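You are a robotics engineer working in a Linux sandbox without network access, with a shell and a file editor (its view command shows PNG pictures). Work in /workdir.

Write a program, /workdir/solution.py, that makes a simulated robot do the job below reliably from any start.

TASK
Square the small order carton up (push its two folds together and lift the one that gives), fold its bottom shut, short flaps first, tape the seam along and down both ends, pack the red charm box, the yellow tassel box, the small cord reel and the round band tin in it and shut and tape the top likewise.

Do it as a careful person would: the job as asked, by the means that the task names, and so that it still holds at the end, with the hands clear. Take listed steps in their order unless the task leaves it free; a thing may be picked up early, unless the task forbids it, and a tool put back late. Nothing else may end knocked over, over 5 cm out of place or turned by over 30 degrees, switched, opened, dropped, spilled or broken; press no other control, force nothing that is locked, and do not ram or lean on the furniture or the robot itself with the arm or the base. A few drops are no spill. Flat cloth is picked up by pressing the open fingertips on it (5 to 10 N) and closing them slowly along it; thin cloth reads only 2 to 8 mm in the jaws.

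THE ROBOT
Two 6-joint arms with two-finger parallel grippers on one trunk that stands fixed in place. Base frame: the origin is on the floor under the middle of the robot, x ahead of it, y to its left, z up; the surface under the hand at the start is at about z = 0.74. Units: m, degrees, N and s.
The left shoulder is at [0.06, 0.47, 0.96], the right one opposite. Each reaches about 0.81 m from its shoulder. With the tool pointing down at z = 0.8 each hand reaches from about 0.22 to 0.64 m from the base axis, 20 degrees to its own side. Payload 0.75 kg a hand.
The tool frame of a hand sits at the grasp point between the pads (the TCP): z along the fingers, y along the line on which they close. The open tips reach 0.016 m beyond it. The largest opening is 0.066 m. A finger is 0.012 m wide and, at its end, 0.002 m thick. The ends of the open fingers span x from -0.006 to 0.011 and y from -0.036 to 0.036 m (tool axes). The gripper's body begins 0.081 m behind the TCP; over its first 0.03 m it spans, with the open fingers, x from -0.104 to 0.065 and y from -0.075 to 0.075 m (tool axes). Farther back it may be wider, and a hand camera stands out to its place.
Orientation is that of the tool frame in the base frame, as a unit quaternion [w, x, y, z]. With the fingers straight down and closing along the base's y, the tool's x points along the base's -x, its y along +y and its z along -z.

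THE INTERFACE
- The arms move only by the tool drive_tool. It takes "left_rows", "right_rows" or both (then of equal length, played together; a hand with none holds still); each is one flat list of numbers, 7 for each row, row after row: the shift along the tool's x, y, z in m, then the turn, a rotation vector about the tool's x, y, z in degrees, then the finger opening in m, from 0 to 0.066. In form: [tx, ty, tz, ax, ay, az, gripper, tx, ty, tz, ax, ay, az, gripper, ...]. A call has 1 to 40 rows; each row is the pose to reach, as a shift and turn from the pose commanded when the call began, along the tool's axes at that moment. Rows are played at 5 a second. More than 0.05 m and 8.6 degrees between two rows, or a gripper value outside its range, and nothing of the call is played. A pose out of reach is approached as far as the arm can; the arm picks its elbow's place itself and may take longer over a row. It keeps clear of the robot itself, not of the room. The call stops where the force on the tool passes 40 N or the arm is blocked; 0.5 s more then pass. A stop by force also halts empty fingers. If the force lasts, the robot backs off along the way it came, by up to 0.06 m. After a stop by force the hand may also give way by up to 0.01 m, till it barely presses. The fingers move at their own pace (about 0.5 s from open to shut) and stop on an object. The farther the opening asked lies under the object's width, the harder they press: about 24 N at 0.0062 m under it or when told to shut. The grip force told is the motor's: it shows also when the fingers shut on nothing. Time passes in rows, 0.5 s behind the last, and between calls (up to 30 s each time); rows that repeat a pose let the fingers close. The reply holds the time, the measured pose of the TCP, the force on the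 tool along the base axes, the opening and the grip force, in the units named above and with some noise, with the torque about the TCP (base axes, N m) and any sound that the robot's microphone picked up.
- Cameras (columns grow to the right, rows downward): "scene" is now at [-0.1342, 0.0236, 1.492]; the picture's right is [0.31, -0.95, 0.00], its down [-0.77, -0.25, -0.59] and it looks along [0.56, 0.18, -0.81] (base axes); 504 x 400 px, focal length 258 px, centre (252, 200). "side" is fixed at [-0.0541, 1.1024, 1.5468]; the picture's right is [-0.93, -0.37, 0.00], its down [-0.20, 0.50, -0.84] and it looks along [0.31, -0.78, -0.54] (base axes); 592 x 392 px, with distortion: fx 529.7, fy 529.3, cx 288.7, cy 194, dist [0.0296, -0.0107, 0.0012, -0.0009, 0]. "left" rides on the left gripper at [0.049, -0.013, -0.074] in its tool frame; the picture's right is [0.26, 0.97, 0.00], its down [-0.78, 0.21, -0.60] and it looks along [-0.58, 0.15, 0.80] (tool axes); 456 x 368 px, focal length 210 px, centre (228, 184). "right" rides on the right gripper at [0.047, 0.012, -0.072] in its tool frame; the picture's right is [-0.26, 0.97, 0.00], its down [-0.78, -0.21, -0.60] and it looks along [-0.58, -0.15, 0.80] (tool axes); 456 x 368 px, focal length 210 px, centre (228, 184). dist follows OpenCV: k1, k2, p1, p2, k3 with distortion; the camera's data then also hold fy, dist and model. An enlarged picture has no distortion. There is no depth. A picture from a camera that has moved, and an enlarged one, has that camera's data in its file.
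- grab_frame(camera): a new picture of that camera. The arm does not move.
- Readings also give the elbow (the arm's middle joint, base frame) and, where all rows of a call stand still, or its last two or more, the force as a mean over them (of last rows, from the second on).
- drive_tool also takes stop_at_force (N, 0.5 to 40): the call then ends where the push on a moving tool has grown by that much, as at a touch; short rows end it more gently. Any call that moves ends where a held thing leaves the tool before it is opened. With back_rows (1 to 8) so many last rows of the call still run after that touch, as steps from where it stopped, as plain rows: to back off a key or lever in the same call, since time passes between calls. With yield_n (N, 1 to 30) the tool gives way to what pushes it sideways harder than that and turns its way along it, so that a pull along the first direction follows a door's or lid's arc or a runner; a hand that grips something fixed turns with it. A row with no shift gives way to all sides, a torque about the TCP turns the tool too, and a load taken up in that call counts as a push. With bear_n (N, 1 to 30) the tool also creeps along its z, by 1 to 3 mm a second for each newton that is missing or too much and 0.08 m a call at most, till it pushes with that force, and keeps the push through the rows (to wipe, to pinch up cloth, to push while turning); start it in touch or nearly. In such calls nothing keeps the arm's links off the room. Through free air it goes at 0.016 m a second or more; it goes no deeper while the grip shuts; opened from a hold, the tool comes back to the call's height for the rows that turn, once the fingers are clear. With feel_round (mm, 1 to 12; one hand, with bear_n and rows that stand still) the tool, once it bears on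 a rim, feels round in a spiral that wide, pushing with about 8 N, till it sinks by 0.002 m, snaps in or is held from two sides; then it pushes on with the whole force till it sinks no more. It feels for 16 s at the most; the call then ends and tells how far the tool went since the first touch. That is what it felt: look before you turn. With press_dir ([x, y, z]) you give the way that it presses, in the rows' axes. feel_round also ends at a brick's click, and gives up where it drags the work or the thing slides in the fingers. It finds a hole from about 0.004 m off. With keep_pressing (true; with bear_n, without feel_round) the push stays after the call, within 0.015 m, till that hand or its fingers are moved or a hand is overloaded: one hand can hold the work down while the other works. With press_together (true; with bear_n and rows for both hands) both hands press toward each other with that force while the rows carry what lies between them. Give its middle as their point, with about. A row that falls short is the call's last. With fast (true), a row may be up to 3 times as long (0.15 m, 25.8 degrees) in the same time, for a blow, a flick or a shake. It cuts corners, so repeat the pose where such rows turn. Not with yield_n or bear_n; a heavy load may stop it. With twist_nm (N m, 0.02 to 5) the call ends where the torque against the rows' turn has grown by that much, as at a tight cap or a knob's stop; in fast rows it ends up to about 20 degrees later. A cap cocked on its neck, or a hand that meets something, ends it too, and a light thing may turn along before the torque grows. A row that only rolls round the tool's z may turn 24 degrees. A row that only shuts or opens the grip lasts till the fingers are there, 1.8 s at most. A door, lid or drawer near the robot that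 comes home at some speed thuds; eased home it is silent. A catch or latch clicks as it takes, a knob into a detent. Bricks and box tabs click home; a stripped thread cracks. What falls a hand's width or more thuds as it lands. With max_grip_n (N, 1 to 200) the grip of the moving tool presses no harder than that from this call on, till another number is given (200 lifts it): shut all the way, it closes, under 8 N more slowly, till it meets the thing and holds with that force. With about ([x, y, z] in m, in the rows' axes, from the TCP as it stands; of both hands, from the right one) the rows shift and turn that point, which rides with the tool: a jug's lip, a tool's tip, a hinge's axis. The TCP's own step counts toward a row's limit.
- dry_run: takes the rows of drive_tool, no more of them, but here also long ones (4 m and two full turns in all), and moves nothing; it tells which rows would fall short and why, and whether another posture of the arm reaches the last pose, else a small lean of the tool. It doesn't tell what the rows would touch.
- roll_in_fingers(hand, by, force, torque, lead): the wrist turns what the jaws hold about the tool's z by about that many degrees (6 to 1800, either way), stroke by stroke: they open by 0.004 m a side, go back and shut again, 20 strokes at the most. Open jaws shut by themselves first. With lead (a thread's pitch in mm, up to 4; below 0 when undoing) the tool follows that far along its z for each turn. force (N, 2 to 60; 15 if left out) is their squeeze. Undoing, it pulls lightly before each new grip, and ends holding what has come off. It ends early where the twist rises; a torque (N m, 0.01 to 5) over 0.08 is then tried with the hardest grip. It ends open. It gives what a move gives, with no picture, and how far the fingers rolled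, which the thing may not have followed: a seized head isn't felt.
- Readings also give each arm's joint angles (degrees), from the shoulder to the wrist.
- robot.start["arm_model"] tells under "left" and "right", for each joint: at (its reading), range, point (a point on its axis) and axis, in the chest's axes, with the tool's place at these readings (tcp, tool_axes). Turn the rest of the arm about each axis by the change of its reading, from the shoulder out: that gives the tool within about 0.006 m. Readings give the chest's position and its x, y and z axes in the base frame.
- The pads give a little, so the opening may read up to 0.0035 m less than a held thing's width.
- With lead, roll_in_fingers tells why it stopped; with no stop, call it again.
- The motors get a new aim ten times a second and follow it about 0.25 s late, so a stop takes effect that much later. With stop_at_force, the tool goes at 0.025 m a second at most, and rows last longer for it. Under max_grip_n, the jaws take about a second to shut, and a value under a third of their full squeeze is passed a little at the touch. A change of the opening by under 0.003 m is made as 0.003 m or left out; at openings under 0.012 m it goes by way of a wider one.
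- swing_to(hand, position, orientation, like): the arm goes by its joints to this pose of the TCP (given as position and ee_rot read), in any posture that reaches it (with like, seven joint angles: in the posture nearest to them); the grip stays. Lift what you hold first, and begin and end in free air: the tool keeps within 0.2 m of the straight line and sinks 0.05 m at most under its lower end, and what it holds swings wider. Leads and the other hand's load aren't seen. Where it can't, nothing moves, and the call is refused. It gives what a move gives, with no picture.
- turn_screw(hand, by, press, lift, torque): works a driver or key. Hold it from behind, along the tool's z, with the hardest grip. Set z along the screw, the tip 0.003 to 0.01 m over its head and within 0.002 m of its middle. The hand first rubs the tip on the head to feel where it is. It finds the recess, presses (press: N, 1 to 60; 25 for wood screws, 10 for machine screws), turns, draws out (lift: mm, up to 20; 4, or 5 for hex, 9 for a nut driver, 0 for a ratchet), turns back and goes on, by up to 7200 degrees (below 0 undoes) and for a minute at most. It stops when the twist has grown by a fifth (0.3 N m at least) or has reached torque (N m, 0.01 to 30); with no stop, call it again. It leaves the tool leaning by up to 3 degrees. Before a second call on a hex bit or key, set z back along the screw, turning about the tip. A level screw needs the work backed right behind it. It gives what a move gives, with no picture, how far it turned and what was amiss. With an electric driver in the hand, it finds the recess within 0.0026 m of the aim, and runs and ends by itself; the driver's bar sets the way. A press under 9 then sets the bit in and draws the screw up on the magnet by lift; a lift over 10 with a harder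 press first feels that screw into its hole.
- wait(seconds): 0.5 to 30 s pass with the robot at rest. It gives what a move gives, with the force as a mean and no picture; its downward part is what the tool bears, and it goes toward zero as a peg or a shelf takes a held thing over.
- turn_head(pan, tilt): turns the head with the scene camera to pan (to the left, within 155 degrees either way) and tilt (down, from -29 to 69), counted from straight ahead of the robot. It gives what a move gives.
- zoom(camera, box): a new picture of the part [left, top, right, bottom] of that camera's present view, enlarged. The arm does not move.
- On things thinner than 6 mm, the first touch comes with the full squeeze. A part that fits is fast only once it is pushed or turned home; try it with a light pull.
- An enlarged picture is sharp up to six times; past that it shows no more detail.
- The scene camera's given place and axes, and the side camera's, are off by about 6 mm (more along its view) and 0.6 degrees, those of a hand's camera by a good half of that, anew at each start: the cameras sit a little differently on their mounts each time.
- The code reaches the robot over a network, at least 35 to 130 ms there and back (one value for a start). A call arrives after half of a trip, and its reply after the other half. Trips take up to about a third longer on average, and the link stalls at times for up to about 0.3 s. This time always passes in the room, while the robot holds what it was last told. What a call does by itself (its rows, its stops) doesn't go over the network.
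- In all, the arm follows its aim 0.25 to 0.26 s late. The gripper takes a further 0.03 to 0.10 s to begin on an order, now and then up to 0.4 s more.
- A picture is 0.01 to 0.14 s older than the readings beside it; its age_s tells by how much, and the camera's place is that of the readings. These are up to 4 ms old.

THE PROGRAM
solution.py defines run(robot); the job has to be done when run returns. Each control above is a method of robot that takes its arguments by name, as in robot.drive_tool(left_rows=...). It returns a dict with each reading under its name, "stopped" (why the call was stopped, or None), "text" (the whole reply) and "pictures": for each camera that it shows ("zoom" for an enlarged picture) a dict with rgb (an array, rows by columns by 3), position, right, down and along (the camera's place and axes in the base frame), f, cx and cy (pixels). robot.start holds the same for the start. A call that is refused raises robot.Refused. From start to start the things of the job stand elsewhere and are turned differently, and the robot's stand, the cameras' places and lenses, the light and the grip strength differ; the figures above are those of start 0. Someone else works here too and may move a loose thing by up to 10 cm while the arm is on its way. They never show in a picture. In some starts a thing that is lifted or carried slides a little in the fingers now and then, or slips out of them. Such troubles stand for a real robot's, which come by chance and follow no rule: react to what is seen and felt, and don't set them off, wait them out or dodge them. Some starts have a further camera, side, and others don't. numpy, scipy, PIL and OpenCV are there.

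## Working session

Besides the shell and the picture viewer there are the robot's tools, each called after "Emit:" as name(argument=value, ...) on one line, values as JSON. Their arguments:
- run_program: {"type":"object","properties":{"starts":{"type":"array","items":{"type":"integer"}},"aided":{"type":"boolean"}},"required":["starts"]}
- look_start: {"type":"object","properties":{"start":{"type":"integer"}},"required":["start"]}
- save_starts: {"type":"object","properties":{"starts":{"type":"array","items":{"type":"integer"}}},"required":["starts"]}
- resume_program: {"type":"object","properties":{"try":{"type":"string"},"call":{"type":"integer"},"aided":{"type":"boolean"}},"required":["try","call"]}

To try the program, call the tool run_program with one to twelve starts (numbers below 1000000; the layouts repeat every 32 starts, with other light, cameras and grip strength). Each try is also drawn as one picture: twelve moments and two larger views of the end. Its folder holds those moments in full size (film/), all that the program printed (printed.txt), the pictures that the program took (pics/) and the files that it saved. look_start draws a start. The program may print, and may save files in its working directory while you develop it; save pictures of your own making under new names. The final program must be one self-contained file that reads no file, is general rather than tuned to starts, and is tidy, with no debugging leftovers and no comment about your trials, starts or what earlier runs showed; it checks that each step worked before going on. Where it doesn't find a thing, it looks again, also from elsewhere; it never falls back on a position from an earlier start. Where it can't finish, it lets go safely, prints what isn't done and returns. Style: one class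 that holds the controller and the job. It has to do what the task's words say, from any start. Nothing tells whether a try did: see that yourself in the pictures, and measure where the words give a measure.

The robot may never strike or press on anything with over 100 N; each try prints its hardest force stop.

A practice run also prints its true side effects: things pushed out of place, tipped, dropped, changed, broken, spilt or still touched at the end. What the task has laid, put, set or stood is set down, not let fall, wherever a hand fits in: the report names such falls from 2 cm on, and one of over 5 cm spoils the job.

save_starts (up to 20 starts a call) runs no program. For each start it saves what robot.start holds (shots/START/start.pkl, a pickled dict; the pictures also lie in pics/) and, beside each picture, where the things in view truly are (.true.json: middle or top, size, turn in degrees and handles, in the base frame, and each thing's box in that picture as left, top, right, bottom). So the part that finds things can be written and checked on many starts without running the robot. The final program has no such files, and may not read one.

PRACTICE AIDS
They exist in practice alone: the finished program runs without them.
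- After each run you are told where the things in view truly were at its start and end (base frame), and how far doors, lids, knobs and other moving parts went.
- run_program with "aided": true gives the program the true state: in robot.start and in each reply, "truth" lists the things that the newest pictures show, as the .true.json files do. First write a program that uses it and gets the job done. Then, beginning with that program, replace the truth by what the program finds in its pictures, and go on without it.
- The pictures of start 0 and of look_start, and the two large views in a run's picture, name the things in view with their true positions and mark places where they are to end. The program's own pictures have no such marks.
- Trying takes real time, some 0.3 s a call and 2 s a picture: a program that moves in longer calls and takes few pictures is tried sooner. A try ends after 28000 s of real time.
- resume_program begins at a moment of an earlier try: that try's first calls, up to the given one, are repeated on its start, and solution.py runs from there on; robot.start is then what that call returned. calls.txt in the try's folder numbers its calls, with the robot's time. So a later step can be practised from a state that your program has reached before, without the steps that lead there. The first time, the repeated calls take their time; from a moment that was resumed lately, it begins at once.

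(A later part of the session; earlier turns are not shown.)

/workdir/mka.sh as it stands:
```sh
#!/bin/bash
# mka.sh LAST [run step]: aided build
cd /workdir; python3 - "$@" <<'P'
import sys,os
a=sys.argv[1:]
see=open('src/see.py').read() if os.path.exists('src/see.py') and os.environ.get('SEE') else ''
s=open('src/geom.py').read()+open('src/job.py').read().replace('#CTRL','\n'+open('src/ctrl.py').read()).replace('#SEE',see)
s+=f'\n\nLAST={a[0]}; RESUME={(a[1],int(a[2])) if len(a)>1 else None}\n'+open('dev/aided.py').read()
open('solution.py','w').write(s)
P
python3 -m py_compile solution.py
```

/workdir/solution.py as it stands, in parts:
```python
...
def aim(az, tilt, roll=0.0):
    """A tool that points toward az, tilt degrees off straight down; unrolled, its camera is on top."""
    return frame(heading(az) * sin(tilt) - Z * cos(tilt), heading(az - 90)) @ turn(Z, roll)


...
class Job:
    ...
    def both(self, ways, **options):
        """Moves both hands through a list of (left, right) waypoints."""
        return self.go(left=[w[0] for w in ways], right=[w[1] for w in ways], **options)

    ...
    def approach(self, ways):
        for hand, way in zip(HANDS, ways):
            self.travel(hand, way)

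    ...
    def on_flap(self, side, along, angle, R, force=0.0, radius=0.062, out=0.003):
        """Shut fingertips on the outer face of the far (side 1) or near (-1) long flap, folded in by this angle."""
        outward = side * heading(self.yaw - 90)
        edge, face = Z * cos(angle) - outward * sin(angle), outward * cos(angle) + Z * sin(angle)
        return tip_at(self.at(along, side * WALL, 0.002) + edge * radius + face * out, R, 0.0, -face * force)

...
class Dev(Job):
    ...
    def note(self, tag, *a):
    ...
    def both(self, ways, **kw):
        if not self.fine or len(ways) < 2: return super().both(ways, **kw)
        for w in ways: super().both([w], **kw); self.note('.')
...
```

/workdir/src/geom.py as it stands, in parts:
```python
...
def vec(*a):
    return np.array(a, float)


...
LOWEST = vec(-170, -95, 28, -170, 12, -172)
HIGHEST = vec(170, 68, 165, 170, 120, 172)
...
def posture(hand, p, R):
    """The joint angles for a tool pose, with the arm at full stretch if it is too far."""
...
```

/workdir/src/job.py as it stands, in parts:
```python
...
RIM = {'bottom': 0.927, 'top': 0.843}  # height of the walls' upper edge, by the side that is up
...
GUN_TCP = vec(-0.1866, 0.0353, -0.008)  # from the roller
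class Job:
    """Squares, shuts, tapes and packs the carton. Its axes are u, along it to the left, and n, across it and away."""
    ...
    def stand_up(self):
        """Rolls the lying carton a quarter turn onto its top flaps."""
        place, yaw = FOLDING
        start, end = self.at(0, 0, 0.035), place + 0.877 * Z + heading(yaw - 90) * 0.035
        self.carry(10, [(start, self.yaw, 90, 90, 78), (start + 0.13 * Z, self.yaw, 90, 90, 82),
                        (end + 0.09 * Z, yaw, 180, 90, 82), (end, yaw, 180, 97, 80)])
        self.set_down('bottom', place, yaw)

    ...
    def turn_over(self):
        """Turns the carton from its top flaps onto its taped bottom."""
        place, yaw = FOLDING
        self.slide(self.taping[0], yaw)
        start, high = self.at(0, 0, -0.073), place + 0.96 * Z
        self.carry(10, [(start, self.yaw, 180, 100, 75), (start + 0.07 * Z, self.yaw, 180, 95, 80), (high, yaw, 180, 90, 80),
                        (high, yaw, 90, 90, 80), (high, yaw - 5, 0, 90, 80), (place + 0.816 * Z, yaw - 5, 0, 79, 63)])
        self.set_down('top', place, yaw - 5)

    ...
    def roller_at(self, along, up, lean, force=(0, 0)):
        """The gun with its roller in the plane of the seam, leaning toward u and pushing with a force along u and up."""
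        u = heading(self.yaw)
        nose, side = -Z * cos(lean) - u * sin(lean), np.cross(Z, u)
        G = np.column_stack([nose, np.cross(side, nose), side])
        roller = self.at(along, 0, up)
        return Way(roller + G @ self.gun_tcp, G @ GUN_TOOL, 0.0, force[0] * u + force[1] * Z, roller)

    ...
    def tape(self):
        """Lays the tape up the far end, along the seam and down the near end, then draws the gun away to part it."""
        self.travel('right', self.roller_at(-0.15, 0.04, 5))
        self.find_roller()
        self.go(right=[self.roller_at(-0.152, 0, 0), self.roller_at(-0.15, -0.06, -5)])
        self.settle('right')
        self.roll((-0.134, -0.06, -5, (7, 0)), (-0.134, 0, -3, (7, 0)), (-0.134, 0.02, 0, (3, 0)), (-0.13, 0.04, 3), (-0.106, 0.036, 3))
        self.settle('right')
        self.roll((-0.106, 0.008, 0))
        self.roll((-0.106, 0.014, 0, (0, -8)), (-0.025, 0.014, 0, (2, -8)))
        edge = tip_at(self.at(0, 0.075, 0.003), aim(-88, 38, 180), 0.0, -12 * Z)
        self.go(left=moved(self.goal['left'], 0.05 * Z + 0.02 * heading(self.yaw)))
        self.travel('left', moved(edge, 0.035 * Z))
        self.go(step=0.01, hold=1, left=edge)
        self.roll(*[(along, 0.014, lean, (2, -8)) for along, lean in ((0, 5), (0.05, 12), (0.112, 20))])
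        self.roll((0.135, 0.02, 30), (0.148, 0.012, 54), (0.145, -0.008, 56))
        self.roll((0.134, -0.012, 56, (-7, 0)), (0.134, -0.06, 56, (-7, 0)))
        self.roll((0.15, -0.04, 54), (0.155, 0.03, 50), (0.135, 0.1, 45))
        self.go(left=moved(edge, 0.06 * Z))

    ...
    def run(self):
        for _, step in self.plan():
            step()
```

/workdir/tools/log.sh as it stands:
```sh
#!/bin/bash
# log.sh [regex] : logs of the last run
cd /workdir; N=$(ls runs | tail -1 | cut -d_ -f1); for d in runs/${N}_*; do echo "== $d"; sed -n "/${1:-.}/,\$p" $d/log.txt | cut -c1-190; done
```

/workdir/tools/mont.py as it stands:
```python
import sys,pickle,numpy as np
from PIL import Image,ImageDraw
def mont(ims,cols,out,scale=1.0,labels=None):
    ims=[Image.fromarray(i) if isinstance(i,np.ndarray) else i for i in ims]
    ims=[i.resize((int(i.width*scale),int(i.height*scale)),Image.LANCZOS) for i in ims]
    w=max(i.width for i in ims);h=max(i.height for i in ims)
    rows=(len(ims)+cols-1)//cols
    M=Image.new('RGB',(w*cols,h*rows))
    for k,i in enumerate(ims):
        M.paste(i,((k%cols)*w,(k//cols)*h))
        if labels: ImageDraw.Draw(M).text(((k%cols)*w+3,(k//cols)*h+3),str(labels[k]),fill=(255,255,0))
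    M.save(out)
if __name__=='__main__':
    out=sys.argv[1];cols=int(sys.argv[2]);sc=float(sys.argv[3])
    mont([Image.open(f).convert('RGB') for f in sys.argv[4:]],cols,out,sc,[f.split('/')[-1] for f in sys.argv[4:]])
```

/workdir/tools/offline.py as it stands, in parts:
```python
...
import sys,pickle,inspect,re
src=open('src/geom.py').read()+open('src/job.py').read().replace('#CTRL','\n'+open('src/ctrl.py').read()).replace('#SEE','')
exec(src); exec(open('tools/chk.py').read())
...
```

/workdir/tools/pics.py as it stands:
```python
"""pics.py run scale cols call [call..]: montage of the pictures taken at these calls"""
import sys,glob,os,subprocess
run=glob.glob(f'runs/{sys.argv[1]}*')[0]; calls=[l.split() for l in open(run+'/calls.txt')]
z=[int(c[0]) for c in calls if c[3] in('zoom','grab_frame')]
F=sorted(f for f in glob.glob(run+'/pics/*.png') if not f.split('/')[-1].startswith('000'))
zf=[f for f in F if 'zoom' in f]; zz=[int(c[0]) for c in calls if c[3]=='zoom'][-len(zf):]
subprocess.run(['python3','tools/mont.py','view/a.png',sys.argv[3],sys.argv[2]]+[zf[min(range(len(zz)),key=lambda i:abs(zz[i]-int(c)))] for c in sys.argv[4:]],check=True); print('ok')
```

```bash
cd /workdir && sed -i 's/(start, self.yaw, 180, 100, 75), (start + 0.07 \* Z, self.yaw, 180, 95, 80)/(start, self.yaw, 180, 115, 72), (start + 0.07 * Z, self.yaw, 180, 100, 80)/; s/(end, yaw, 180, 97, 80)/(end, yaw, 180, 108, 80)/; s/(0.155, 0.03, 50), (0.135, 0.1, 45))/(0.155, 0.025, 48), (0.145, 0.1, 28))/' src/job.py && python3 tools/offline.py 0 7 24 3 13 | tail -22; cat > tools/sum.py <<'P'
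"""sum.py [regex-from]: short digest of the last run's logs"""
import sys,glob,re
N=sorted(glob.glob('/workdir/runs/*'))[-1].split('/')[-1].split('_')[0]
for d in sorted(glob.glob(f'/workdir/runs/{N}_*')):
    try: L=open(d+'/log.txt').read().split('\n')
    except OSError: print(d,'no log'); continue
    out=[]; step=''; last=''
    for i,l in enumerate(L):
        if l.startswith('##'): step=l.split()[1]+l.split()[-1]; continue
        m=re.match(r'\[\d+\]   carton (.*)',l)
        if m:
            s=re.sub(r' z(876|792|742) t(90|0)$','',m[1]); s=re.sub(r' [LRNF]-?[012]\b','',s)
            out.append(f'{step}:{s}')
        elif 'STOP' in l and 'held thing' not in l or 'TEXT' in l or 'FAILED' in l or l.startswith('!'): out.append('\n  '+step+' '+l.strip()[:170]+'\n ')
        elif ' roll ' in l:
            g=re.search(r'gun\(([^)]*)\)',l); bad=g and max(abs(int(x)) for x in g[1].split(','))>7
            out.append(('GUN'+g[1] if bad else '')+'~'+''.join(x[0] for x in re.findall('rip|snap',l)))
        elif 'inside' in l: last=l.split('wall')[0].strip()
    print(d.split('/')[-1],' '.join(out),'\n ',last)
P
./mka.sh 99
```

```text
0:c24 0:b4 7:b3 24:c8 24:t4 3:b10 13:c3 13:b24
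f:make_room r q5=-11(13)[12,13,134,4,1,-4] plat=9(0)
f:square l char=9(7)
b:tape/t r leaf=3(13)
b:tape r q3=1(7)[86,30,29,-42,95,12] leaf=-13(13)
b:turn_over l char=-9(7)
b:turn_over r tape=8(0)
t:pick r plat=9(0) tape=-6(13)
t:tape/t r leaf=-4(13)
t:tape r leaf=-13(13)
```

Emit:
run_program(starts=[24,7,3], aided=true)

```text
start 24: the program ran to its end; ended at 261 s after 136 calls; force stops 0; side effects: order carton front bottom is still touched; order gun is still touched; picture: runs/061_start24/film.png
truly, at the start (base frame, m): small order carton middle [0.482, -0.065, 0.742], turned -90.0 degrees; red charm box middle [0.353, 0.168, 0.758], turned 125.0 degrees; small order carton inside top [0.437, -0.065, 0.828], turned -90.0 degrees; yellow tassel box middle [0.481, 0.173, 0.756], turned 112.0 degrees; small cord reel middle [0.327, -0.412, 0.759], turned -28.0 degrees; round band tin middle [0.586, -0.407, 0.755], turned 59.0 degrees; small order carton left bottom flap middle [0.392, -0.03, 0.749], turned to 0.0 degrees (shut 90.0, open 0.0); small order carton front bottom flap middle [0.388, -0.065, 0.742], turned to 0.0 degrees (shut 90.0, open 0.0); small order carton left wall middle [0.482, -0.03, 0.749], turned to 2.0 degrees (shut 90.0, open 0.0); small order carton left top flap middle [0.572, -0.03, 0.749], turned to 0.0 degrees (shut 90.0, open 0.0); small order carton back bottom flap middle [0.388, -0.235, 0.752], turned to 0.0 degrees (shut 90.0, open 0.0); small order carton back wall middle [0.482, -0.235, 0.752], turned to 178.0 degrees (shut 90.0, open 0.0); small order carton front top flap middle [0.576, -0.065, 0.742], turned to 0.0 degrees (shut 90.0, open 0.0); small order carton back top flap middle [0.576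, -0.235, 0.752], turned to 0.0 degrees (shut 90.0, open 0.0); red tape gun middle [0.511, -0.538, 0.769], turned 5.0 degrees
truly, at the end (base frame, m): small order carton middle [0.364, -0.116, 0.876], turned -28.0 degrees; red charm box middle [0.351, 0.253, 0.758], turned 124.0 degrees; small order carton inside top [0.404, -0.039, 0.921], turned -28.0 degrees; yellow tassel box middle [0.522, 0.192, 0.756], turned 112.0 degrees; small cord reel middle [0.327, -0.412, 0.759], turned -28.0 degrees; round band tin middle [0.586, -0.407, 0.755], turned 59.0 degrees; small order carton left bottom flap middle [0.336, -0.004, 0.918], turned to 96.6 degrees (shut 90.0, open 0.0); small order carton front bottom flap middle [0.384, -0.078, 0.927], turned to 90.5 degrees (shut 90.0, open 0.0); red tape gun middle [0.509, -0.534, 0.907], turned 6.0 degrees; small order carton left wall middle [0.298, 0.018, 0.876], turned to 88.7 degrees (shut 90.0, open 0.0); small order carton back bottom flap middle [0.447, 0.033, 0.97], turned to 3.6 degrees (shut 90.0, open 0.0); small order carton back wall middle [0.448, 0.036, 0.876], turned to 91.3 degrees (shut 90.0, open 0.0); small order carton right bottom flap middle [0.476, -0.076, 0.921], turned to 93.3 degrees (shut 90.0, open 0.0); small order carton left top flap middle [0.299, 0.018, 0.786], turned to -0.0 degrees (shut 90.0, open 0.0); small order carton front top flap middle [0.365, -0.113, 0.783], turned to 4.1 degrees (shut 90.0, open 0.0); small order carton back top flap middle [0.448, 0.036, 0.783], turned to -0.0 degrees (shut 90.0, open 0.0)
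truly, parts that move: small order carton left bottom flap turns from 90 (shut) to 0 (open) degrees: 0 at the start, 0 to 159.1 on the way, 96.6 at the end; small order carton front bottom flap turns from 90 (shut) to 0 (open) degrees: 0 at the start, 0 to 90.6 on the way, 90.5 at the end; small order carton left wall turns from 90 (shut) to 0 (open) degrees: 2 at the start, 2 to 135 on the way, 88.7 at the end; small order carton left top flap turns from 90 (shut) to 0 (open) degrees: 0 at the start, 0 to 0 on the way, -0 at the end; small order carton back bottom flap turns from 90 (shut) to 0 (open) degrees: 0 at the start, 0 to 3.8 on the way, 3.6 at the end; small order carton back wall turns from 90 (shut) to 0 (open) degrees: 178 at the start, 45 to 178 on the way, 91.3 at the end; small order carton front top flap turns from 90 (shut) to 0 (open) degrees: 0 at the start, -0.1 to 10.7 on the way, 4.1 at the end; small order carton back top flap turns from 90 (shut) to 0 (open) degrees: 0 at the start, -1.7 to 2.9 on the way, -0 at the end

start 7: the program ran to its end; ended at 7 s after 6 calls; force stops 0; side effects: none; picture: runs/061_start7/film.png
truly, at the start (base frame, m): small order carton middle [0.389, 0.004, 0.742], turned -74.0 degrees; red charm box middle [0.346, 0.265, 0.758], turned 111.0 degrees; small order carton inside top [0.347, -0.008, 0.828], turned -74.0 degrees; yellow tassel box middle [0.56, 0.217, 0.756], turned 19.0 degrees; small cord reel middle [0.323, -0.343, 0.759], turned -85.0 degrees; round band tin middle [0.443, -0.345, 0.755], turned -13.0 degrees; small order carton back bottom flap middle [0.347, -0.185, 0.752], turned to 0.0 degrees (shut 90.0, open 0.0); small order carton left wall middle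 [0.38, 0.038, 0.749], turned to 2.0 degrees (shut 90.0, open 0.0); small order carton left bottom flap middle [0.293, 0.013, 0.749], turned to 0.0 degrees (shut 90.0, open 0.0); small order carton back wall middle [0.437, -0.159, 0.752], turned to 178.0 degrees (shut 90.0, open 0.0); small order carton left top flap middle [0.466, 0.063, 0.749], turned to 0.0 degrees (shut 90.0, open 0.0); small order carton front bottom flap middle [0.299, -0.022, 0.742], turned to 0.0 degrees (shut 90.0, open 0.0); small order carton front top flap middle [0.479, 0.03, 0.742], turned to 0.0 degrees (shut 90.0, open 0.0); small order carton back top flap middle [0.527, -0.133, 0.752], turned to 0.0 degrees (shut 90.0, open 0.0); carton leaflet middle [0.71, -0.103, 0.873], turned -86.0 degrees
truly, at the end (base frame, m): small order carton middle [0.389, 0.004, 0.742], turned -74.0 degrees; red charm box middle [0.346, 0.265, 0.758], turned 111.0 degrees; small order carton inside top [0.347, -0.008, 0.828], turned -74.0 degrees; yellow tassel box middle [0.56, 0.217, 0.756], turned 19.0 degrees; small cord reel middle [0.323, -0.343, 0.759], turned -85.0 degrees; round band tin middle [0.443, -0.345, 0.755], turned -13.0 degrees; small order carton back bottom flap middle [0.347, -0.185, 0.752], turned to 0.0 degrees (shut 90.0, open 0.0)
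truly, parts that move: small order carton back bottom flap turns from 90 (shut) to 0 (open) degrees: 0 at the start, 0 to 0 on the way, 0 at the end; small order carton left wall turns from 90 (shut) to 0 (open) degrees: 2 at the start, 2 to 2 on the way, 2 at the end; small order carton left bottom flap turns from 90 (shut) to 0 (open) degrees: 0 at the start, 0 to 0 on the way, 0 at the end; small order carton back wall turns from 90 (shut) to 0 (open) degrees: 178 at the start, 178 to 178 on the way, 178 at the end; small order carton left top flap turns from 90 (shut) to 0 (open) degrees: 0 at the start, 0 to 0 on the way, 0 at the end; small order carton front bottom flap turns from 90 (shut) to 0 (open) degrees: 0 at the start, 0 to 0 on the way, 0 at the end; small order carton front top flap turns from 90 (shut) to 0 (open) degrees: 0 at the start, 0 to 0 on the way, 0 at the end; small order carton back top flap turns from 90 (shut) to 0 (open) degrees: 0 at the start, 0 to 0 on the way, 0 at the end

start 3: the program ran to its end; ended at 362 s after 186 calls; force stops 0; side effects: none; picture: runs/061_start3/film.png
truly, at the start (base frame, m): small order carton middle [0.482, 0.085, 0.742], turned -90.0 degrees; red charm box middle [0.385, 0.302, 0.758], turned 31.0 degrees; small order carton inside top [0.437, 0.085, 0.828], turned -90.0 degrees; yellow tassel box middle [0.58, 0.335, 0.756], turned -119.0 degrees; small cord reel middle [0.578, -0.247, 0.759], turned -15.0 degrees; round band tin middle [0.444, -0.256, 0.755], turned 23.0 degrees; small order carton back bottom flap middle [0.388, -0.085, 0.752], turned to 0.0 degrees (shut 90.0, open 0.0); small order carton back wall middle [0.482, -0.085, 0.752], turned to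 178.0 degrees (shut 90.0, open 0.0); small order carton left bottom flap middle [0.392, 0.12, 0.749], turned to 0.0 degrees (shut 90.0, open 0.0); small order carton left wall middle [0.482, 0.12, 0.749], turned to 2.0 degrees (shut 90.0, open 0.0); small order carton front bottom flap middle [0.388, 0.085, 0.742], turned to 0.0 degrees (shut 90.0, open 0.0); small order carton left top flap middle [0.572, 0.12, 0.749], turned to 0.0 degrees (shut 90.0, open 0.0); small order carton back top flap middle [0.576, -0.085, 0.752], turned to 0.0 degrees (shut 90.0, open 0.0); small order carton front top flap middle [0.576, 0.085, 0.742], turned to 0.0 degrees (shut 90.0, open 0.0); red tape gun middle [0.511, -0.388, 0.769], turned 5.0 degrees; white yarn cone middle [0.757, 0.5, 0.807], turned 90.0 degrees
truly, at the end (base frame, m): small order carton middle [0.51, 0.041, 0.742], turned -81.0 degrees; red charm box middle [0.385, 0.302, 0.758], turned 31.0 degrees; small order carton inside top [0.466, 0.034, 0.828], turned -81.0 degrees; yellow tassel box middle [0.58, 0.335, 0.756], turned -119.0 degrees; small cord reel middle [0.578, -0.247, 0.759], turned -15.0 degrees; round band tin middle [0.353, -0.277, 0.755], turned 27.0 degrees; small order carton left bottom flap middle [0.45, 0.113, 0.83], turned to 88.7 degrees (shut 90.0, open 0.0); small order carton left wall middle [0.49, 0.164, 0.829], turned to 91.4 degrees (shut 90.0, open 0.0); small order carton right bottom flap middle [0.477, -0.042, 0.827], turned to 91.7 degrees (shut 90.0, open 0.0); small order carton right wall middle [0.529, -0.077, 0.829], turned to 91.4 degrees (shut 90.0, open 0.0); small order carton back bottom flap middle [0.433, 0.033, 0.881], turned to 52.6 degrees (shut 90.0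, open 0.0); small order carton front bottom flap middle [0.423, 0.027, 0.765], turned to 32.0 degrees (shut 90.0, open 0.0); small order carton left top flap middle [0.579, 0.178, 0.829], turned to -0.0 degrees (shut 90.0, open 0.0); small order carton back wall middle [0.509, 0.045, 0.915], turned to 88.6 degrees (shut 90.0, open 0.0); small order carton right top flap middle [0.617, -0.063, 0.829], turned to 0.0 degrees (shut 90.0, open 0.0); small order carton back top flap middle [0.602, 0.06, 0.915], turned to 0.5 degrees (shut 90.0, open 0.0)
truly, parts that move: small order carton back bottom flap turns from 90 (shut) to 0 (open) degrees: 0 at the start, -3 to 90.6 on the way, 52.6 at the end; small order carton back wall turns from 90 (shut) to 0 (open) degrees: 178 at the start, 45 to 178 on the way, 88.6 at the end; small order carton left bottom flap turns from 90 (shut) to 0 (open) degrees: 0 at the start, 0 to 151.6 on the way, 88.7 at the end; small order carton left wall turns from 90 (shut) to 0 (open) degrees: 2 at the start, 2 to 135 on the way, 91.4 at the end; small order carton front bottom flap turns from 90 (shut) to 0 (open) degrees: 0 at the start, -2.8 to 65.8 on the way, 32 at the end; small order carton left top flap turns from 90 (shut) to 0 (open) degrees: 0 at the start, 0 to 0 on the way, -0 at the end; small order carton back top flap turns from 90 (shut) to 0 (open) degrees: 0 at the start, -0.8 to 3.8 on the way, 0.5 at the end; small order carton front top flap turns from 90 (shut) to 0 (open) degrees: 0 at the start, -3.6 to 3.4 on the way, 1.1 at the end
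```

```bash
cd /workdir && python3 tools/sum.py
```

```text
061_start24 2@35:wall2 2@35:wall78 d(4,10) yaw88 3@60:wall89 d(-0,-0) yaw100 4@76:wall90 L97 R94 d(2,-6) yaw101 5@86:wall88 N54 L97 R94 d(3,-2) yaw104 6@96:wall88 R94 L97 N53 d(-4,1) yaw149 7@109:wall89 F4 N53 L97 R93 d(10,17) yaw152 z876 t88 8@116:wall89 L97 N90 F4 R93 d(1,11) yaw152 
  10@135 FAILED Trouble('the right hand cannot reach its place') ['tape:691', 'travel:318']
  
  
061_start3 2@20:wall2 2@20:wall79 d(2,3) yaw87 3@45:wall97 d(-7,1) yaw96 4@61:wall92 R96 L92 d(-4,-1) yaw94 5@71:wall88 L96 R96 d(11,17) yaw102 6@81:wall88 R96 L92 d(1,2) yaw150 7@95:wall89 F52 L92 R96 d(-3,-4) yaw148 8@102:wall89 L92 F90 R96 d(1,1) yaw148 z877 t90 ~ ~ ~ ~ GUN-1,-8,1~ GUN-0,-9,2~ GUN1,-9,0~ 12@151:wall88 R96 L92 F53 d(1,-6) yaw102 12@151:wall91 d(-1,41) yaw99 
  13@185 FAILED Trouble('the left hand cannot reach its place') ['flare_near_flap:626', 'approach:404', 'travel:318']
  
  
061_start7 
  0@0 FAILED KeyError('red tape gun') ['survey:899', 'truth:903']
  
  
```

```bash
cd /workdir && sed -n '/## 7/,/## 8/p' runs/061_start24/log.txt | cut -c1-170; sed -n '/## 3/,/## 8/p;/## 10/,/## 11/p' runs/061_start3/log.txt | grep -v carton | cut -c1-150
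```

```text
## 7 fold the far bottom flap @109
[113|216] far down : L e(51,40,0) F(0,17,12) g0 R e(-1,-3,1) F(-7,-9,6) g0 | wall88 F4 N53 L97 R94 d(-1,-7) yaw149 z876 t90
[116]   carton wall89 F4 N53 L97 R93 d(10,17) yaw152 z876 t88
## 8 hold the bottom shut @116
[52|90] clamped : L e(-2,-3,-1) F(-3,10,0) g60 R e(-2,2,2) F(-2,-11,0) g0 | wall90 d(0,4) yaw85 z742 t0
[54|93] carried : L e(-5,-3,-5) F(0,8,-3) g60 R e(-6,2,-2) F(0,-8,-1) g0 | wall90 d(0,0) yaw86 z869 t1
[56|98] carried : L e(-1,1,-1) F(1,7,-1) g60 R e(-7,4,1) F(-1,-8,-0) g0 | wall95 d(-25,-186) yaw97 z956 t90
[58|99] carried : L e(4,5,6) F(-4,15,6) g60 R e(-3,5,10) F(-1,-10,6) g0 | wall97 d(-27,-182) yaw96 z876 t90
## 4 fold the short bottom flaps @61
[65|112] shorts in : L e(9,4,7) F(-4,6,8) g66 R e(12,-6,11) F(0,-6,9) g66 | wall93 L76 R76 F-3 N-3 d(-2,3) yaw94 z876 t90
[68|116] shorts bent : L e(4,-2,6) F(4,-0,2) g21 R e(0,-1,2) F(2,-1,2) g22 | wall92 R157 L151 F-2 N-1 d(-6,-1) yaw94 z876 t90
## 5 fold the near bottom flap @71
[75|146] held : L e(3,-0,-0) F(3,-1,0) g50 R e(-2,3,-1) F(-0,-2,-1) g0 | wall92 L101 N-1 F-1 R96 d(0,0) yaw94 z876 t90
[77|150] near down : L e(19,17,1) F(8,1,-3) g52 R e(-36,15,-4) F(-9,-7,8) g0 | wall88 L102 N2 F-1 R96 d(17,38) yaw104 z877 t89
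[88|181] clamped : L e(1,5,3) F(-7,20,5) g60 R e(5,-8,0) F(0,-17,3) g0 | wall91 L92 R96 N1 F-1 d(-2,7) yaw102 z876 t90
[90|183] carried : L e(7,9,2) F(-6,20,5) g60 R e(4,-5,-0) F(6,-10,-2) g0 | wall92 L92 R96 N1 F-1 d(-94,-19) yaw101 z876 t90
[92|186] carried : L e(-2,-3,3) F(-10,10,1) g59 R e(5,-7,0) F(4,-8,-0) g0 | wall89 L92 R96 N1 F-1 d(-92,-26) yaw149 z876 t90
## 7 fold the far bottom flap @95
[99|202] far down : L e(8,3,-4) F(-1,1,6) g0 R e(1,-1,1) F(-2,-1,-0) g0 | wall88 F87 N1 L92 R96 d(-1,-1) yaw149 z876 t90
## 8 hold the bottom shut @102
## 10 tape the bottom @121
   gun centre off -1,-3,0 -41.0 90 read tilt 89
[128] roll (-0.106, 0.036) read(-104,-5,41) F(-3,4,-2) g21.9 gun(2,-4,0) t91/90 | wall90 L94 F90 N1 R96 d(-1,-1) yaw148 z876 t90
[132] roll (-0.106, 0.008) read(-106,6,14) F(1,-0,2) g21.9 gun(2,-4,0) t91/91 | wall90 L94 F91 N1 R96 d(-1,-1) yaw148 z876 t90
[134] roll (-0.025, 0.014) read(-18,3,14) F(-2,4,4) g21.9 gun(3,-4,-0) t90/90 | wall90 L95 F91 N1 R96 d(-1,-1) yaw148 z876 t90
[139] roll (0.112, 0.014) read(137,-6,-3) F(-2,-3,-5) g21.9 gun(1,-7,0) t89/88 | wall90 F63 L92 R96 N1 d(0,-4) yaw148 z876 t90
[141] roll (0.145, -0.008) read(141,5,-15) F(-2,-1,-3) g21.9 gun(-1,-8,1) t92/91 | wall90 F61 L92 R96 N1 d(0,-4) yaw148 z876 t90
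[143] roll (0.134, -0.06) read(116,8,-56) F(3,-0,-3) g22.2 gun(-0,-9,2) t93/91 | wall92 F60 L92 R96 N1 d(-8,-3) yaw148 z876 t90
[145] roll (0.145, 0.1) read(147,2,98) F(-2,-3,-7) g22.2 gun(1,-9,0) t91/90 | wall92 F60 L92 R96 N1 d(-8,-3) yaw148 z876 t90
## 11 put the tape gun back @146
```

```bash
cd /workdir && cat > dev/p6.py <<'P'
def far(self):
    def push(angle, force=0.0, out=0.003):
        return self.on_flap(1, 0.03, angle, aim(self.yaw + 102, np.interp(angle, [0, 90], [55, 40]), 90), force, out=out)
    def brace(force=0.0, out=0.003):
        return self.on_flap(-1, 0.03, 0, aim(self.yaw - 90, 24, 90), force, -0.012, out)
    self.approach((push(0, out=0.03), brace(out=0.03)))
    for f in (0, 4, 8, 11, 14, 17, 20):
        self.both([(push(0, f), brace(f))], step=.008, hold=2); self.note('f', f)
Dev.fold_far_flap = far
P
./mka.sh 8 061_start24 7; cat dev/p6.py >> solution.py
```

```text
(no output)
```

Emit:
resume_program(try="061_start24", call=109, aided=true)

```text
start 24: the program ran to its end; ended at 222 s after 16 calls; force stops 0; side effects: order carton is still touched; order carton back bottom is still touched; picture: runs/062_start24/film.png
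truly, at the start (base frame, m): small order carton middle [0.482, -0.065, 0.742], turned -90.0 degrees; red charm box middle [0.353, 0.168, 0.758], turned 125.0 degrees; small order carton inside top [0.437, -0.065, 0.828], turned -90.0 degrees; yellow tassel box middle [0.481, 0.173, 0.756], turned 112.0 degrees; small cord reel middle [0.327, -0.412, 0.759], turned -28.0 degrees; round band tin middle [0.586, -0.407, 0.755], turned 59.0 degrees; small order carton left bottom flap middle [0.392, -0.03, 0.749], turned to 0.0 degrees (shut 90.0, open 0.0); small order carton front bottom flap middle [0.388, -0.065, 0.742], turned to 0.0 degrees (shut 90.0, open 0.0); small order carton left wall middle [0.482, -0.03, 0.749], turned to 2.0 degrees (shut 90.0, open 0.0); small order carton left top flap middle [0.572, -0.03, 0.749], turned to 0.0 degrees (shut 90.0, open 0.0); small order carton back bottom flap middle [0.388, -0.235, 0.752], turned to 0.0 degrees (shut 90.0, open 0.0); small order carton back wall middle [0.482, -0.235, 0.752], turned to 178.0 degrees (shut 90.0, open 0.0); small order carton front top flap middle [0.576, -0.065, 0.742], turned to 0.0 degrees (shut 90.0, open 0.0); small order carton back top flap middle [0.576, -0.235, 0.752], turned to 0.0 degrees (shut 90.0, open 0.0); red tape gun middle [0.511, -0.538, 0.769], turned 5.0 degrees
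truly, at the end (base frame, m): small order carton middle [0.357, -0.126, 0.876], turned -20.0 degrees; red charm box middle [0.351, 0.253, 0.758], turned 124.0 degrees; small order carton inside top [0.385, -0.049, 0.929], turned -20.0 degrees; yellow tassel box middle [0.522, 0.192, 0.756], turned 112.0 degrees; small cord reel middle [0.327, -0.412, 0.759], turned -28.0 degrees; round band tin middle [0.586, -0.407, 0.755], turned 59.0 degrees; small order carton back bottom flap middle [0.408, -0.004, 0.969], turned to 48.4 degrees (shut 90.0, open 0.0); small order carton front bottom flap middle [0.366, -0.101, 0.956], turned to 53.1 degrees (shut 90.0, open 0.0); small order carton left bottom flap middle [0.313, -0.025, 0.926], turned to 96.9 degrees (shut 90.0, open 0.0); small order carton back wall middle [0.421, 0.034, 0.893], turned to 92.3 degrees (shut 90.0, open 0.0); small order carton right bottom flap middle [0.462, -0.075, 0.929], turned to 93.5 degrees (shut 90.0, open 0.0); small order carton left wall middle [0.274, -0.005, 0.885], turned to 87.7 degrees (shut 90.0, open 0.0); small order carton front top flap middle [0.36, -0.118, 0.783], turned to -0.6 degrees (shut 90.0, open 0.0); small order carton left top flap middle [0.277, 0.003, 0.795], turned to -0.0 degrees (shut 90.0, open 0.0); small order carton back top flap middle [0.424, 0.042, 0.8], turned to 0.9 degrees (shut 90.0, open 0.0); small order carton right top flap middle [0.507, -0.079, 0.795], turned to 0.0 degrees (shut 90.0, open 0.0)
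truly, parts that move: small order carton left bottom flap turns from 90 (shut) to 0 (open) degrees: 0 at the start, 0 to 159.1 on the way, 96.9 at the end; small order carton front bottom flap turns from 90 (shut) to 0 (open) degrees: 0 at the start, 0 to 90.6 on the way, 53.1 at the end; small order carton left wall turns from 90 (shut) to 0 (open) degrees: 2 at the start, 2 to 135 on the way, 87.7 at the end; small order carton left top flap turns from 90 (shut) to 0 (open) degrees: 0 at the start, 0 to 0 on the way, -0 at the end; small order carton back bottom flap turns from 90 (shut) to 0 (open) degrees: 0 at the start, 0 to 48.4 on the way, 48.4 at the end; small order carton back wall turns from 90 (shut) to 0 (open) degrees: 178 at the start, 45 to 178 on the way, 92.3 at the end; small order carton front top flap turns from 90 (shut) to 0 (open) degrees: 0 at the start, -1.1 to 10.7 on the way, -0.6 at the end; small order carton back top flap turns from 90 (shut) to 0 (open) degrees: 0 at the start, -1.7 to 2.9 on the way, 0.9 at the end
```

```bash
cd /workdir && tools/log.sh; python3 tools/pics.py 062 0.8 2 115 121
```

```text
== runs/062_start24
## 7 fold the far bottom flap @109
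[113|214] f 0: L e(3,1,-4) F(-1,2,0) g0 R e(0,-1,1) F(-2,-2,-1) g0 | wall88 F0 N53 L97 R94 d(-0,-2) yaw149 z876 t89
[115|215] f 4: L e(-1,-4,-2) F(-0,3,-1) g0 R e(1,1,1) F(-2,-4,-0) g0 | wall88 F4 N53 L97 R94 d(6,1) yaw153 z876 t88
[117|217] f 8: L e(-5,-8,1) F(4,5,1) g0 R e(2,2,2) F(-3,-6,-0) g0 | wall88 F10 N53 L97 R94 d(4,3) yaw151 z876 t86
[119|218] f 11: L e(-8,-12,3) F(4,6,2) g0 R e(2,2,2) F(-4,-7,0) g0 | wall88 F14 N53 L97 R94 d(5,3) yaw152 z876 t86
[121|219] f 14: L e(-20,-21,4) F(2,7,1) g0 R e(2,3,2) F(-5,-8,-2) g0 | wall88 F27 N53 L97 R94 d(8,5) yaw154 z876 t86
[123|220] f 17: L e(-29,-29,6) F(5,5,2) g0 R e(2,5,3) F(-3,-8,-3) g0 | wall88 F38 N53 L97 R94 d(13,10) yaw156 z877 t82
[125|222] f 20: L e(-50,-43,9) F(-1,6,2) g0 R e(2,10,4) F(-2,-5,-2) g0 | wall88 F48 N53 L97 R94 d(24,15) yaw160 z876 t84
ok
```

```bash
cd /workdir
cat > /tmp/m.py <<'P'
src=open('src/geom.py').read()+open('src/job.py').read().replace('#CTRL','\n'+open('src/ctrl.py').read()).replace('#SEE','')
exec(src)
j=Job.__new__(Job); j.gun_tcp=GUN_TCP
P=[(-.15,.04,5),(-.15,-.06,-5),(-.13,.04,3),(0,.014,5),(.112,.014,20),(.135,.02,30),(.148,.012,54),(.134,-.06,56),(.155,.025,48),(.145,.1,28)]
for yaw in (142,148,154):
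  print('yaw',yaw,'  y: -.13 -.10 -.07 -.04 -.01')
  for x in (.36,.38,.40,.42):
    row=''
    for y in (-.13,-.10,-.07,-.04,-.01):
        w=[]
        for rim in RIM.values():
            j.centre,j.yaw=vec(x,y,rim),yaw
            for k,p in enumerate(P):
                q=posture('right',*j.roller_at(*p)[:2]); d=np.minimum(q-LOWEST,HIGHEST-q); w.append((d.min(),d.argmin()+1,k))
        m=min(w); row+=' %4.0f q%d@%d'%m
    print(x,row)
P
python3 /tmp/m.py
```

```text
yaw 142   y: -.13 -.10 -.07 -.04 -.01
0.36    25 q5@3   12 q3@9  -16 q3@9  -16 q3@6  -16 q3@5
0.38    26 q3@9   12 q3@9  -16 q3@9  -16 q3@6  -16 q3@5
0.4    25 q3@9   11 q3@9  -16 q3@9  -16 q3@6  -16 q3@5
0.42    24 q3@9    9 q3@9  -16 q3@9  -16 q3@6  -16 q3@5
yaw 148   y: -.13 -.10 -.07 -.04 -.01
0.36    26 q5@3   26 q5@3   13 q3@9  -16 q3@9  -16 q3@6
0.38    27 q5@3   26 q3@9   13 q3@9  -16 q3@9  -16 q3@6
0.4    28 q5@3   24 q3@0   12 q3@9  -16 q3@9  -16 q3@6
0.42    21 q3@0   15 q3@0    7 q3@0  -16 q3@9  -16 q3@0
yaw 154   y: -.13 -.10 -.07 -.04 -.01
0.36    28 q5@3   28 q5@3   25 q3@0   14 q3@9  -16 q3@9
0.38    28 q3@0   23 q3@0   16 q3@0    7 q3@0  -16 q3@0
0.4    20 q3@0   14 q3@0    5 q3@0  -16 q3@0  -16 q3@0
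0.42    10 q3@0    1 q3@0  -16 q3@0  -16 q3@0  -16 q3@0
```

```bash
cd /workdir && wc -l src/*.py dev/aided.py && cat src/geom.py
```

```text
  175 src/ctrl.py
  171 src/geom.py
  478 src/job.py
  104 dev/aided.py
  928 total
from collections import namedtuple
from functools import partial

import cv2
import numpy as np
from scipy.optimize import least_squares, minimize
from scipy.spatial.transform import Rotation

HANDS = ('left', 'right')
SIDE = {'left': 1.0, 'right': -1.0}
OTHER = {'left': 'right', 'right': 'left'}
X, Y, Z = np.eye(3)
TABLE = 0.74
OPEN = 0.066
TIP = 0.016


def vec(*a):
    return np.array(a, float)


def norm(v):
    return float(np.linalg.norm(v))


def unit(v):
    return np.asarray(v, float) / norm(v)


def sin(deg):
    return np.sin(np.radians(deg))


def cos(deg):
    return np.cos(np.radians(deg))


def wrap(deg, period=360.0):
    return (deg + period / 2) % period - period / 2


def heading(deg):
    return vec(cos(deg), sin(deg), 0)


def azimuth(v):
    return float(np.degrees(np.arctan2(v[1], v[0])))


def turn(axis, deg):
    return Rotation.from_rotvec(unit(axis) * np.radians(deg)).as_matrix()


def rotvec(R):
    return np.degrees(Rotation.from_matrix(R).as_rotvec())


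def between(a, b, share):
    """The pose that lies this share of the way from pose a to pose b."""
    return a[0] + share * (b[0] - a[0]), a[1] @ Rotation.from_rotvec(share * np.radians(rotvec(a[1].T @ b[1]))).as_matrix()


def frame(z, y):
    """The tool orientation with the fingers along z, closing as nearly along y as possible."""
    z = unit(z)
    y = unit(y - z * (z @ y))
    return np.column_stack([np.cross(y, z), y, z])


def aim(az, tilt, roll=0.0):
    """A tool that points toward az, tilt degrees off straight down; unrolled, its camera is on top."""
    return frame(heading(az) * sin(tilt) - Z * cos(tilt), heading(az - 90)) @ turn(Z, roll)


# The arms: waist, shoulder, elbow, forearm roll, wrist pitch and wrist roll, in degrees.
UPPER, FORE, WRIST, CRANK = 0.3058, 0.3, 0.2, 11.3
LOWEST = vec(-170, -95, 28, -170, 12, -172)
HIGHEST = vec(170, 68, 165, 170, 120, 172)
STIFFNESS = vec(78, 500, 450, 30, 80, 25)  # N m per radian
DRAG = vec(0.06, 0.65, 0.44, 0.25, 0.26, 0.18)  # degrees by which friction holds each joint back


def shoulder(hand):
    return vec(0.06, 0.47 * SIDE[hand], 0.96)


def links(hand, q):
    """Elbow, wrist, TCP and tool orientation for one posture or an array of them."""
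    q = np.asarray(q, float)
    upper = Rotation.from_euler('ZY', np.stack([q[..., 0], q[..., 1] + CRANK], -1), degrees=True)
    fore = Rotation.from_euler('ZY', np.stack([q[..., 0], q[..., 1] + q[..., 2]], -1), degrees=True)
    R = (fore * Rotation.from_euler('ZYZ', q[..., 3:], degrees=True)).as_matrix()
    elbow = shoulder(hand) + UPPER * upper.as_matrix()[..., 2]
    wrist = elbow + FORE * fore.as_matrix()[..., 2]
    return elbow, wrist, wrist + WRIST * R[..., 2], R


def forward(hand, q):
    return links(hand, q)[2:]


def posture(hand, p, R):
    """The joint angles for a tool pose, with the arm at full stretch if it is too far."""
    w = p - WRIST * R[:, 2] - shoulder(hand)
    d = np.clip(norm(w), 0.05, UPPER + FORE - 1e-6)
    bend = np.degrees(np.arccos((d * d - UPPER ** 2 - FORE ** 2) / (2 * UPPER * FORE)))
    lean = np.degrees(np.arctan2(norm(w[:2]), w[2]) - np.arccos((UPPER ** 2 + d * d - FORE ** 2) / (2 * UPPER * d)))
    M = (turn(Z, azimuth(w)) @ turn(Y, lean + bend)).T @ R
    pitch = np.degrees(np.arccos(np.clip(M[2, 2], -1, 1)))
    return vec(azimuth(w), lean - CRANK, bend + CRANK, azimuth(M[:, 2]), pitch, azimuth(vec(-M[2, 0], M[2, 1])))


def slack(q):
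    """How many degrees a posture keeps from the nearest end of a joint's useful range."""
    return float(min((q - LOWEST).min(), (HIGHEST - q).min()))


def torques(hand, q, force, at):
    """The joint torques with which the arm pushes with this force at a point."""
    elbow, wrist, _, R = links(hand, q)
    across = heading(q[0] + 90)
    along = (wrist - elbow) / FORE
    axes = (Z, across, across, along, turn(along, q[3]) @ across, R[:, 2])
    points = (shoulder(hand), shoulder(hand), elbow, wrist, wrist, wrist)
    return vec(*[a @ np.cross(at - o, force) for a, o in zip(axes, points)])


def hand_shape(gap):
    """Balls (x, y, z, radius in the tool frame) that cover a hand."""
    balls = [(-0.082, 0, -0.108, 0.03), (-0.045, 0, -0.115, 0.02), (0.05, 0, -0.08, 0.018),
             (0, 0, -0.14, 0.038), (0, 0, -0.19, 0.038)]
    balls += [(0, y, -0.102, 0.026) for y in (-0.055, -0.02, 0.02, 0.055)]
    for s in (-1, 1):
        balls += [(0, s * (gap / 2 + y), z, r) for y, z, r in ((0, 0.012, 0.006), (0.006, -0.018, 0.011), (0.012, -0.055, 0.018))]
    return np.array(balls)


def arm_shape(hand, qs, balls):
    """Centres (postures x balls x 3) and radii of the balls that cover a hand and its forearm."""
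    elbow, wrist, p, R = links(hand, np.atleast_2d(qs))
    forearm = [wrist + (elbow - wrist) * s for s in (0.17, 0.35, 0.55, 0.8)]
    centres = np.concatenate([p[:, None] + np.einsum('nij,kj->nki', R, balls[:, :3]), np.stack(forearm, 1)], 1)
    return centres, np.concatenate([balls[:, 3], np.full(4, 0.038)])


def box_distance(points, box):
    """Signed distances from points to a box (centre, axes, half sizes)."""
    centre, axes, half = box
    d = np.abs((points - centre) @ axes) - half
    return np.linalg.norm(np.maximum(d, 0), axis=-1) + np.minimum(d.max(-1), 0)


def block(low, high):
    return (vec(*low) + high) / 2, np.eye(3), (vec(*high) - low) / 2


# A waypoint: the TCP, its orientation, the opening, and a force that is to be exerted at a point.
Way = namedtuple('Way', 'p R gap force at', defaults=(None, None, None))


def tip_at(tip, R, gap=None, force=None):
    """The waypoint that brings the middle of the fingertips to a point."""
    return Way(tip - TIP * R[:, 2], R, gap, force, tip)


def moved(way, shift):
    return Way(way.p + shift, way.R, way.gap)


class Trouble(Exception):
    """A step of the job could not be done."""
```

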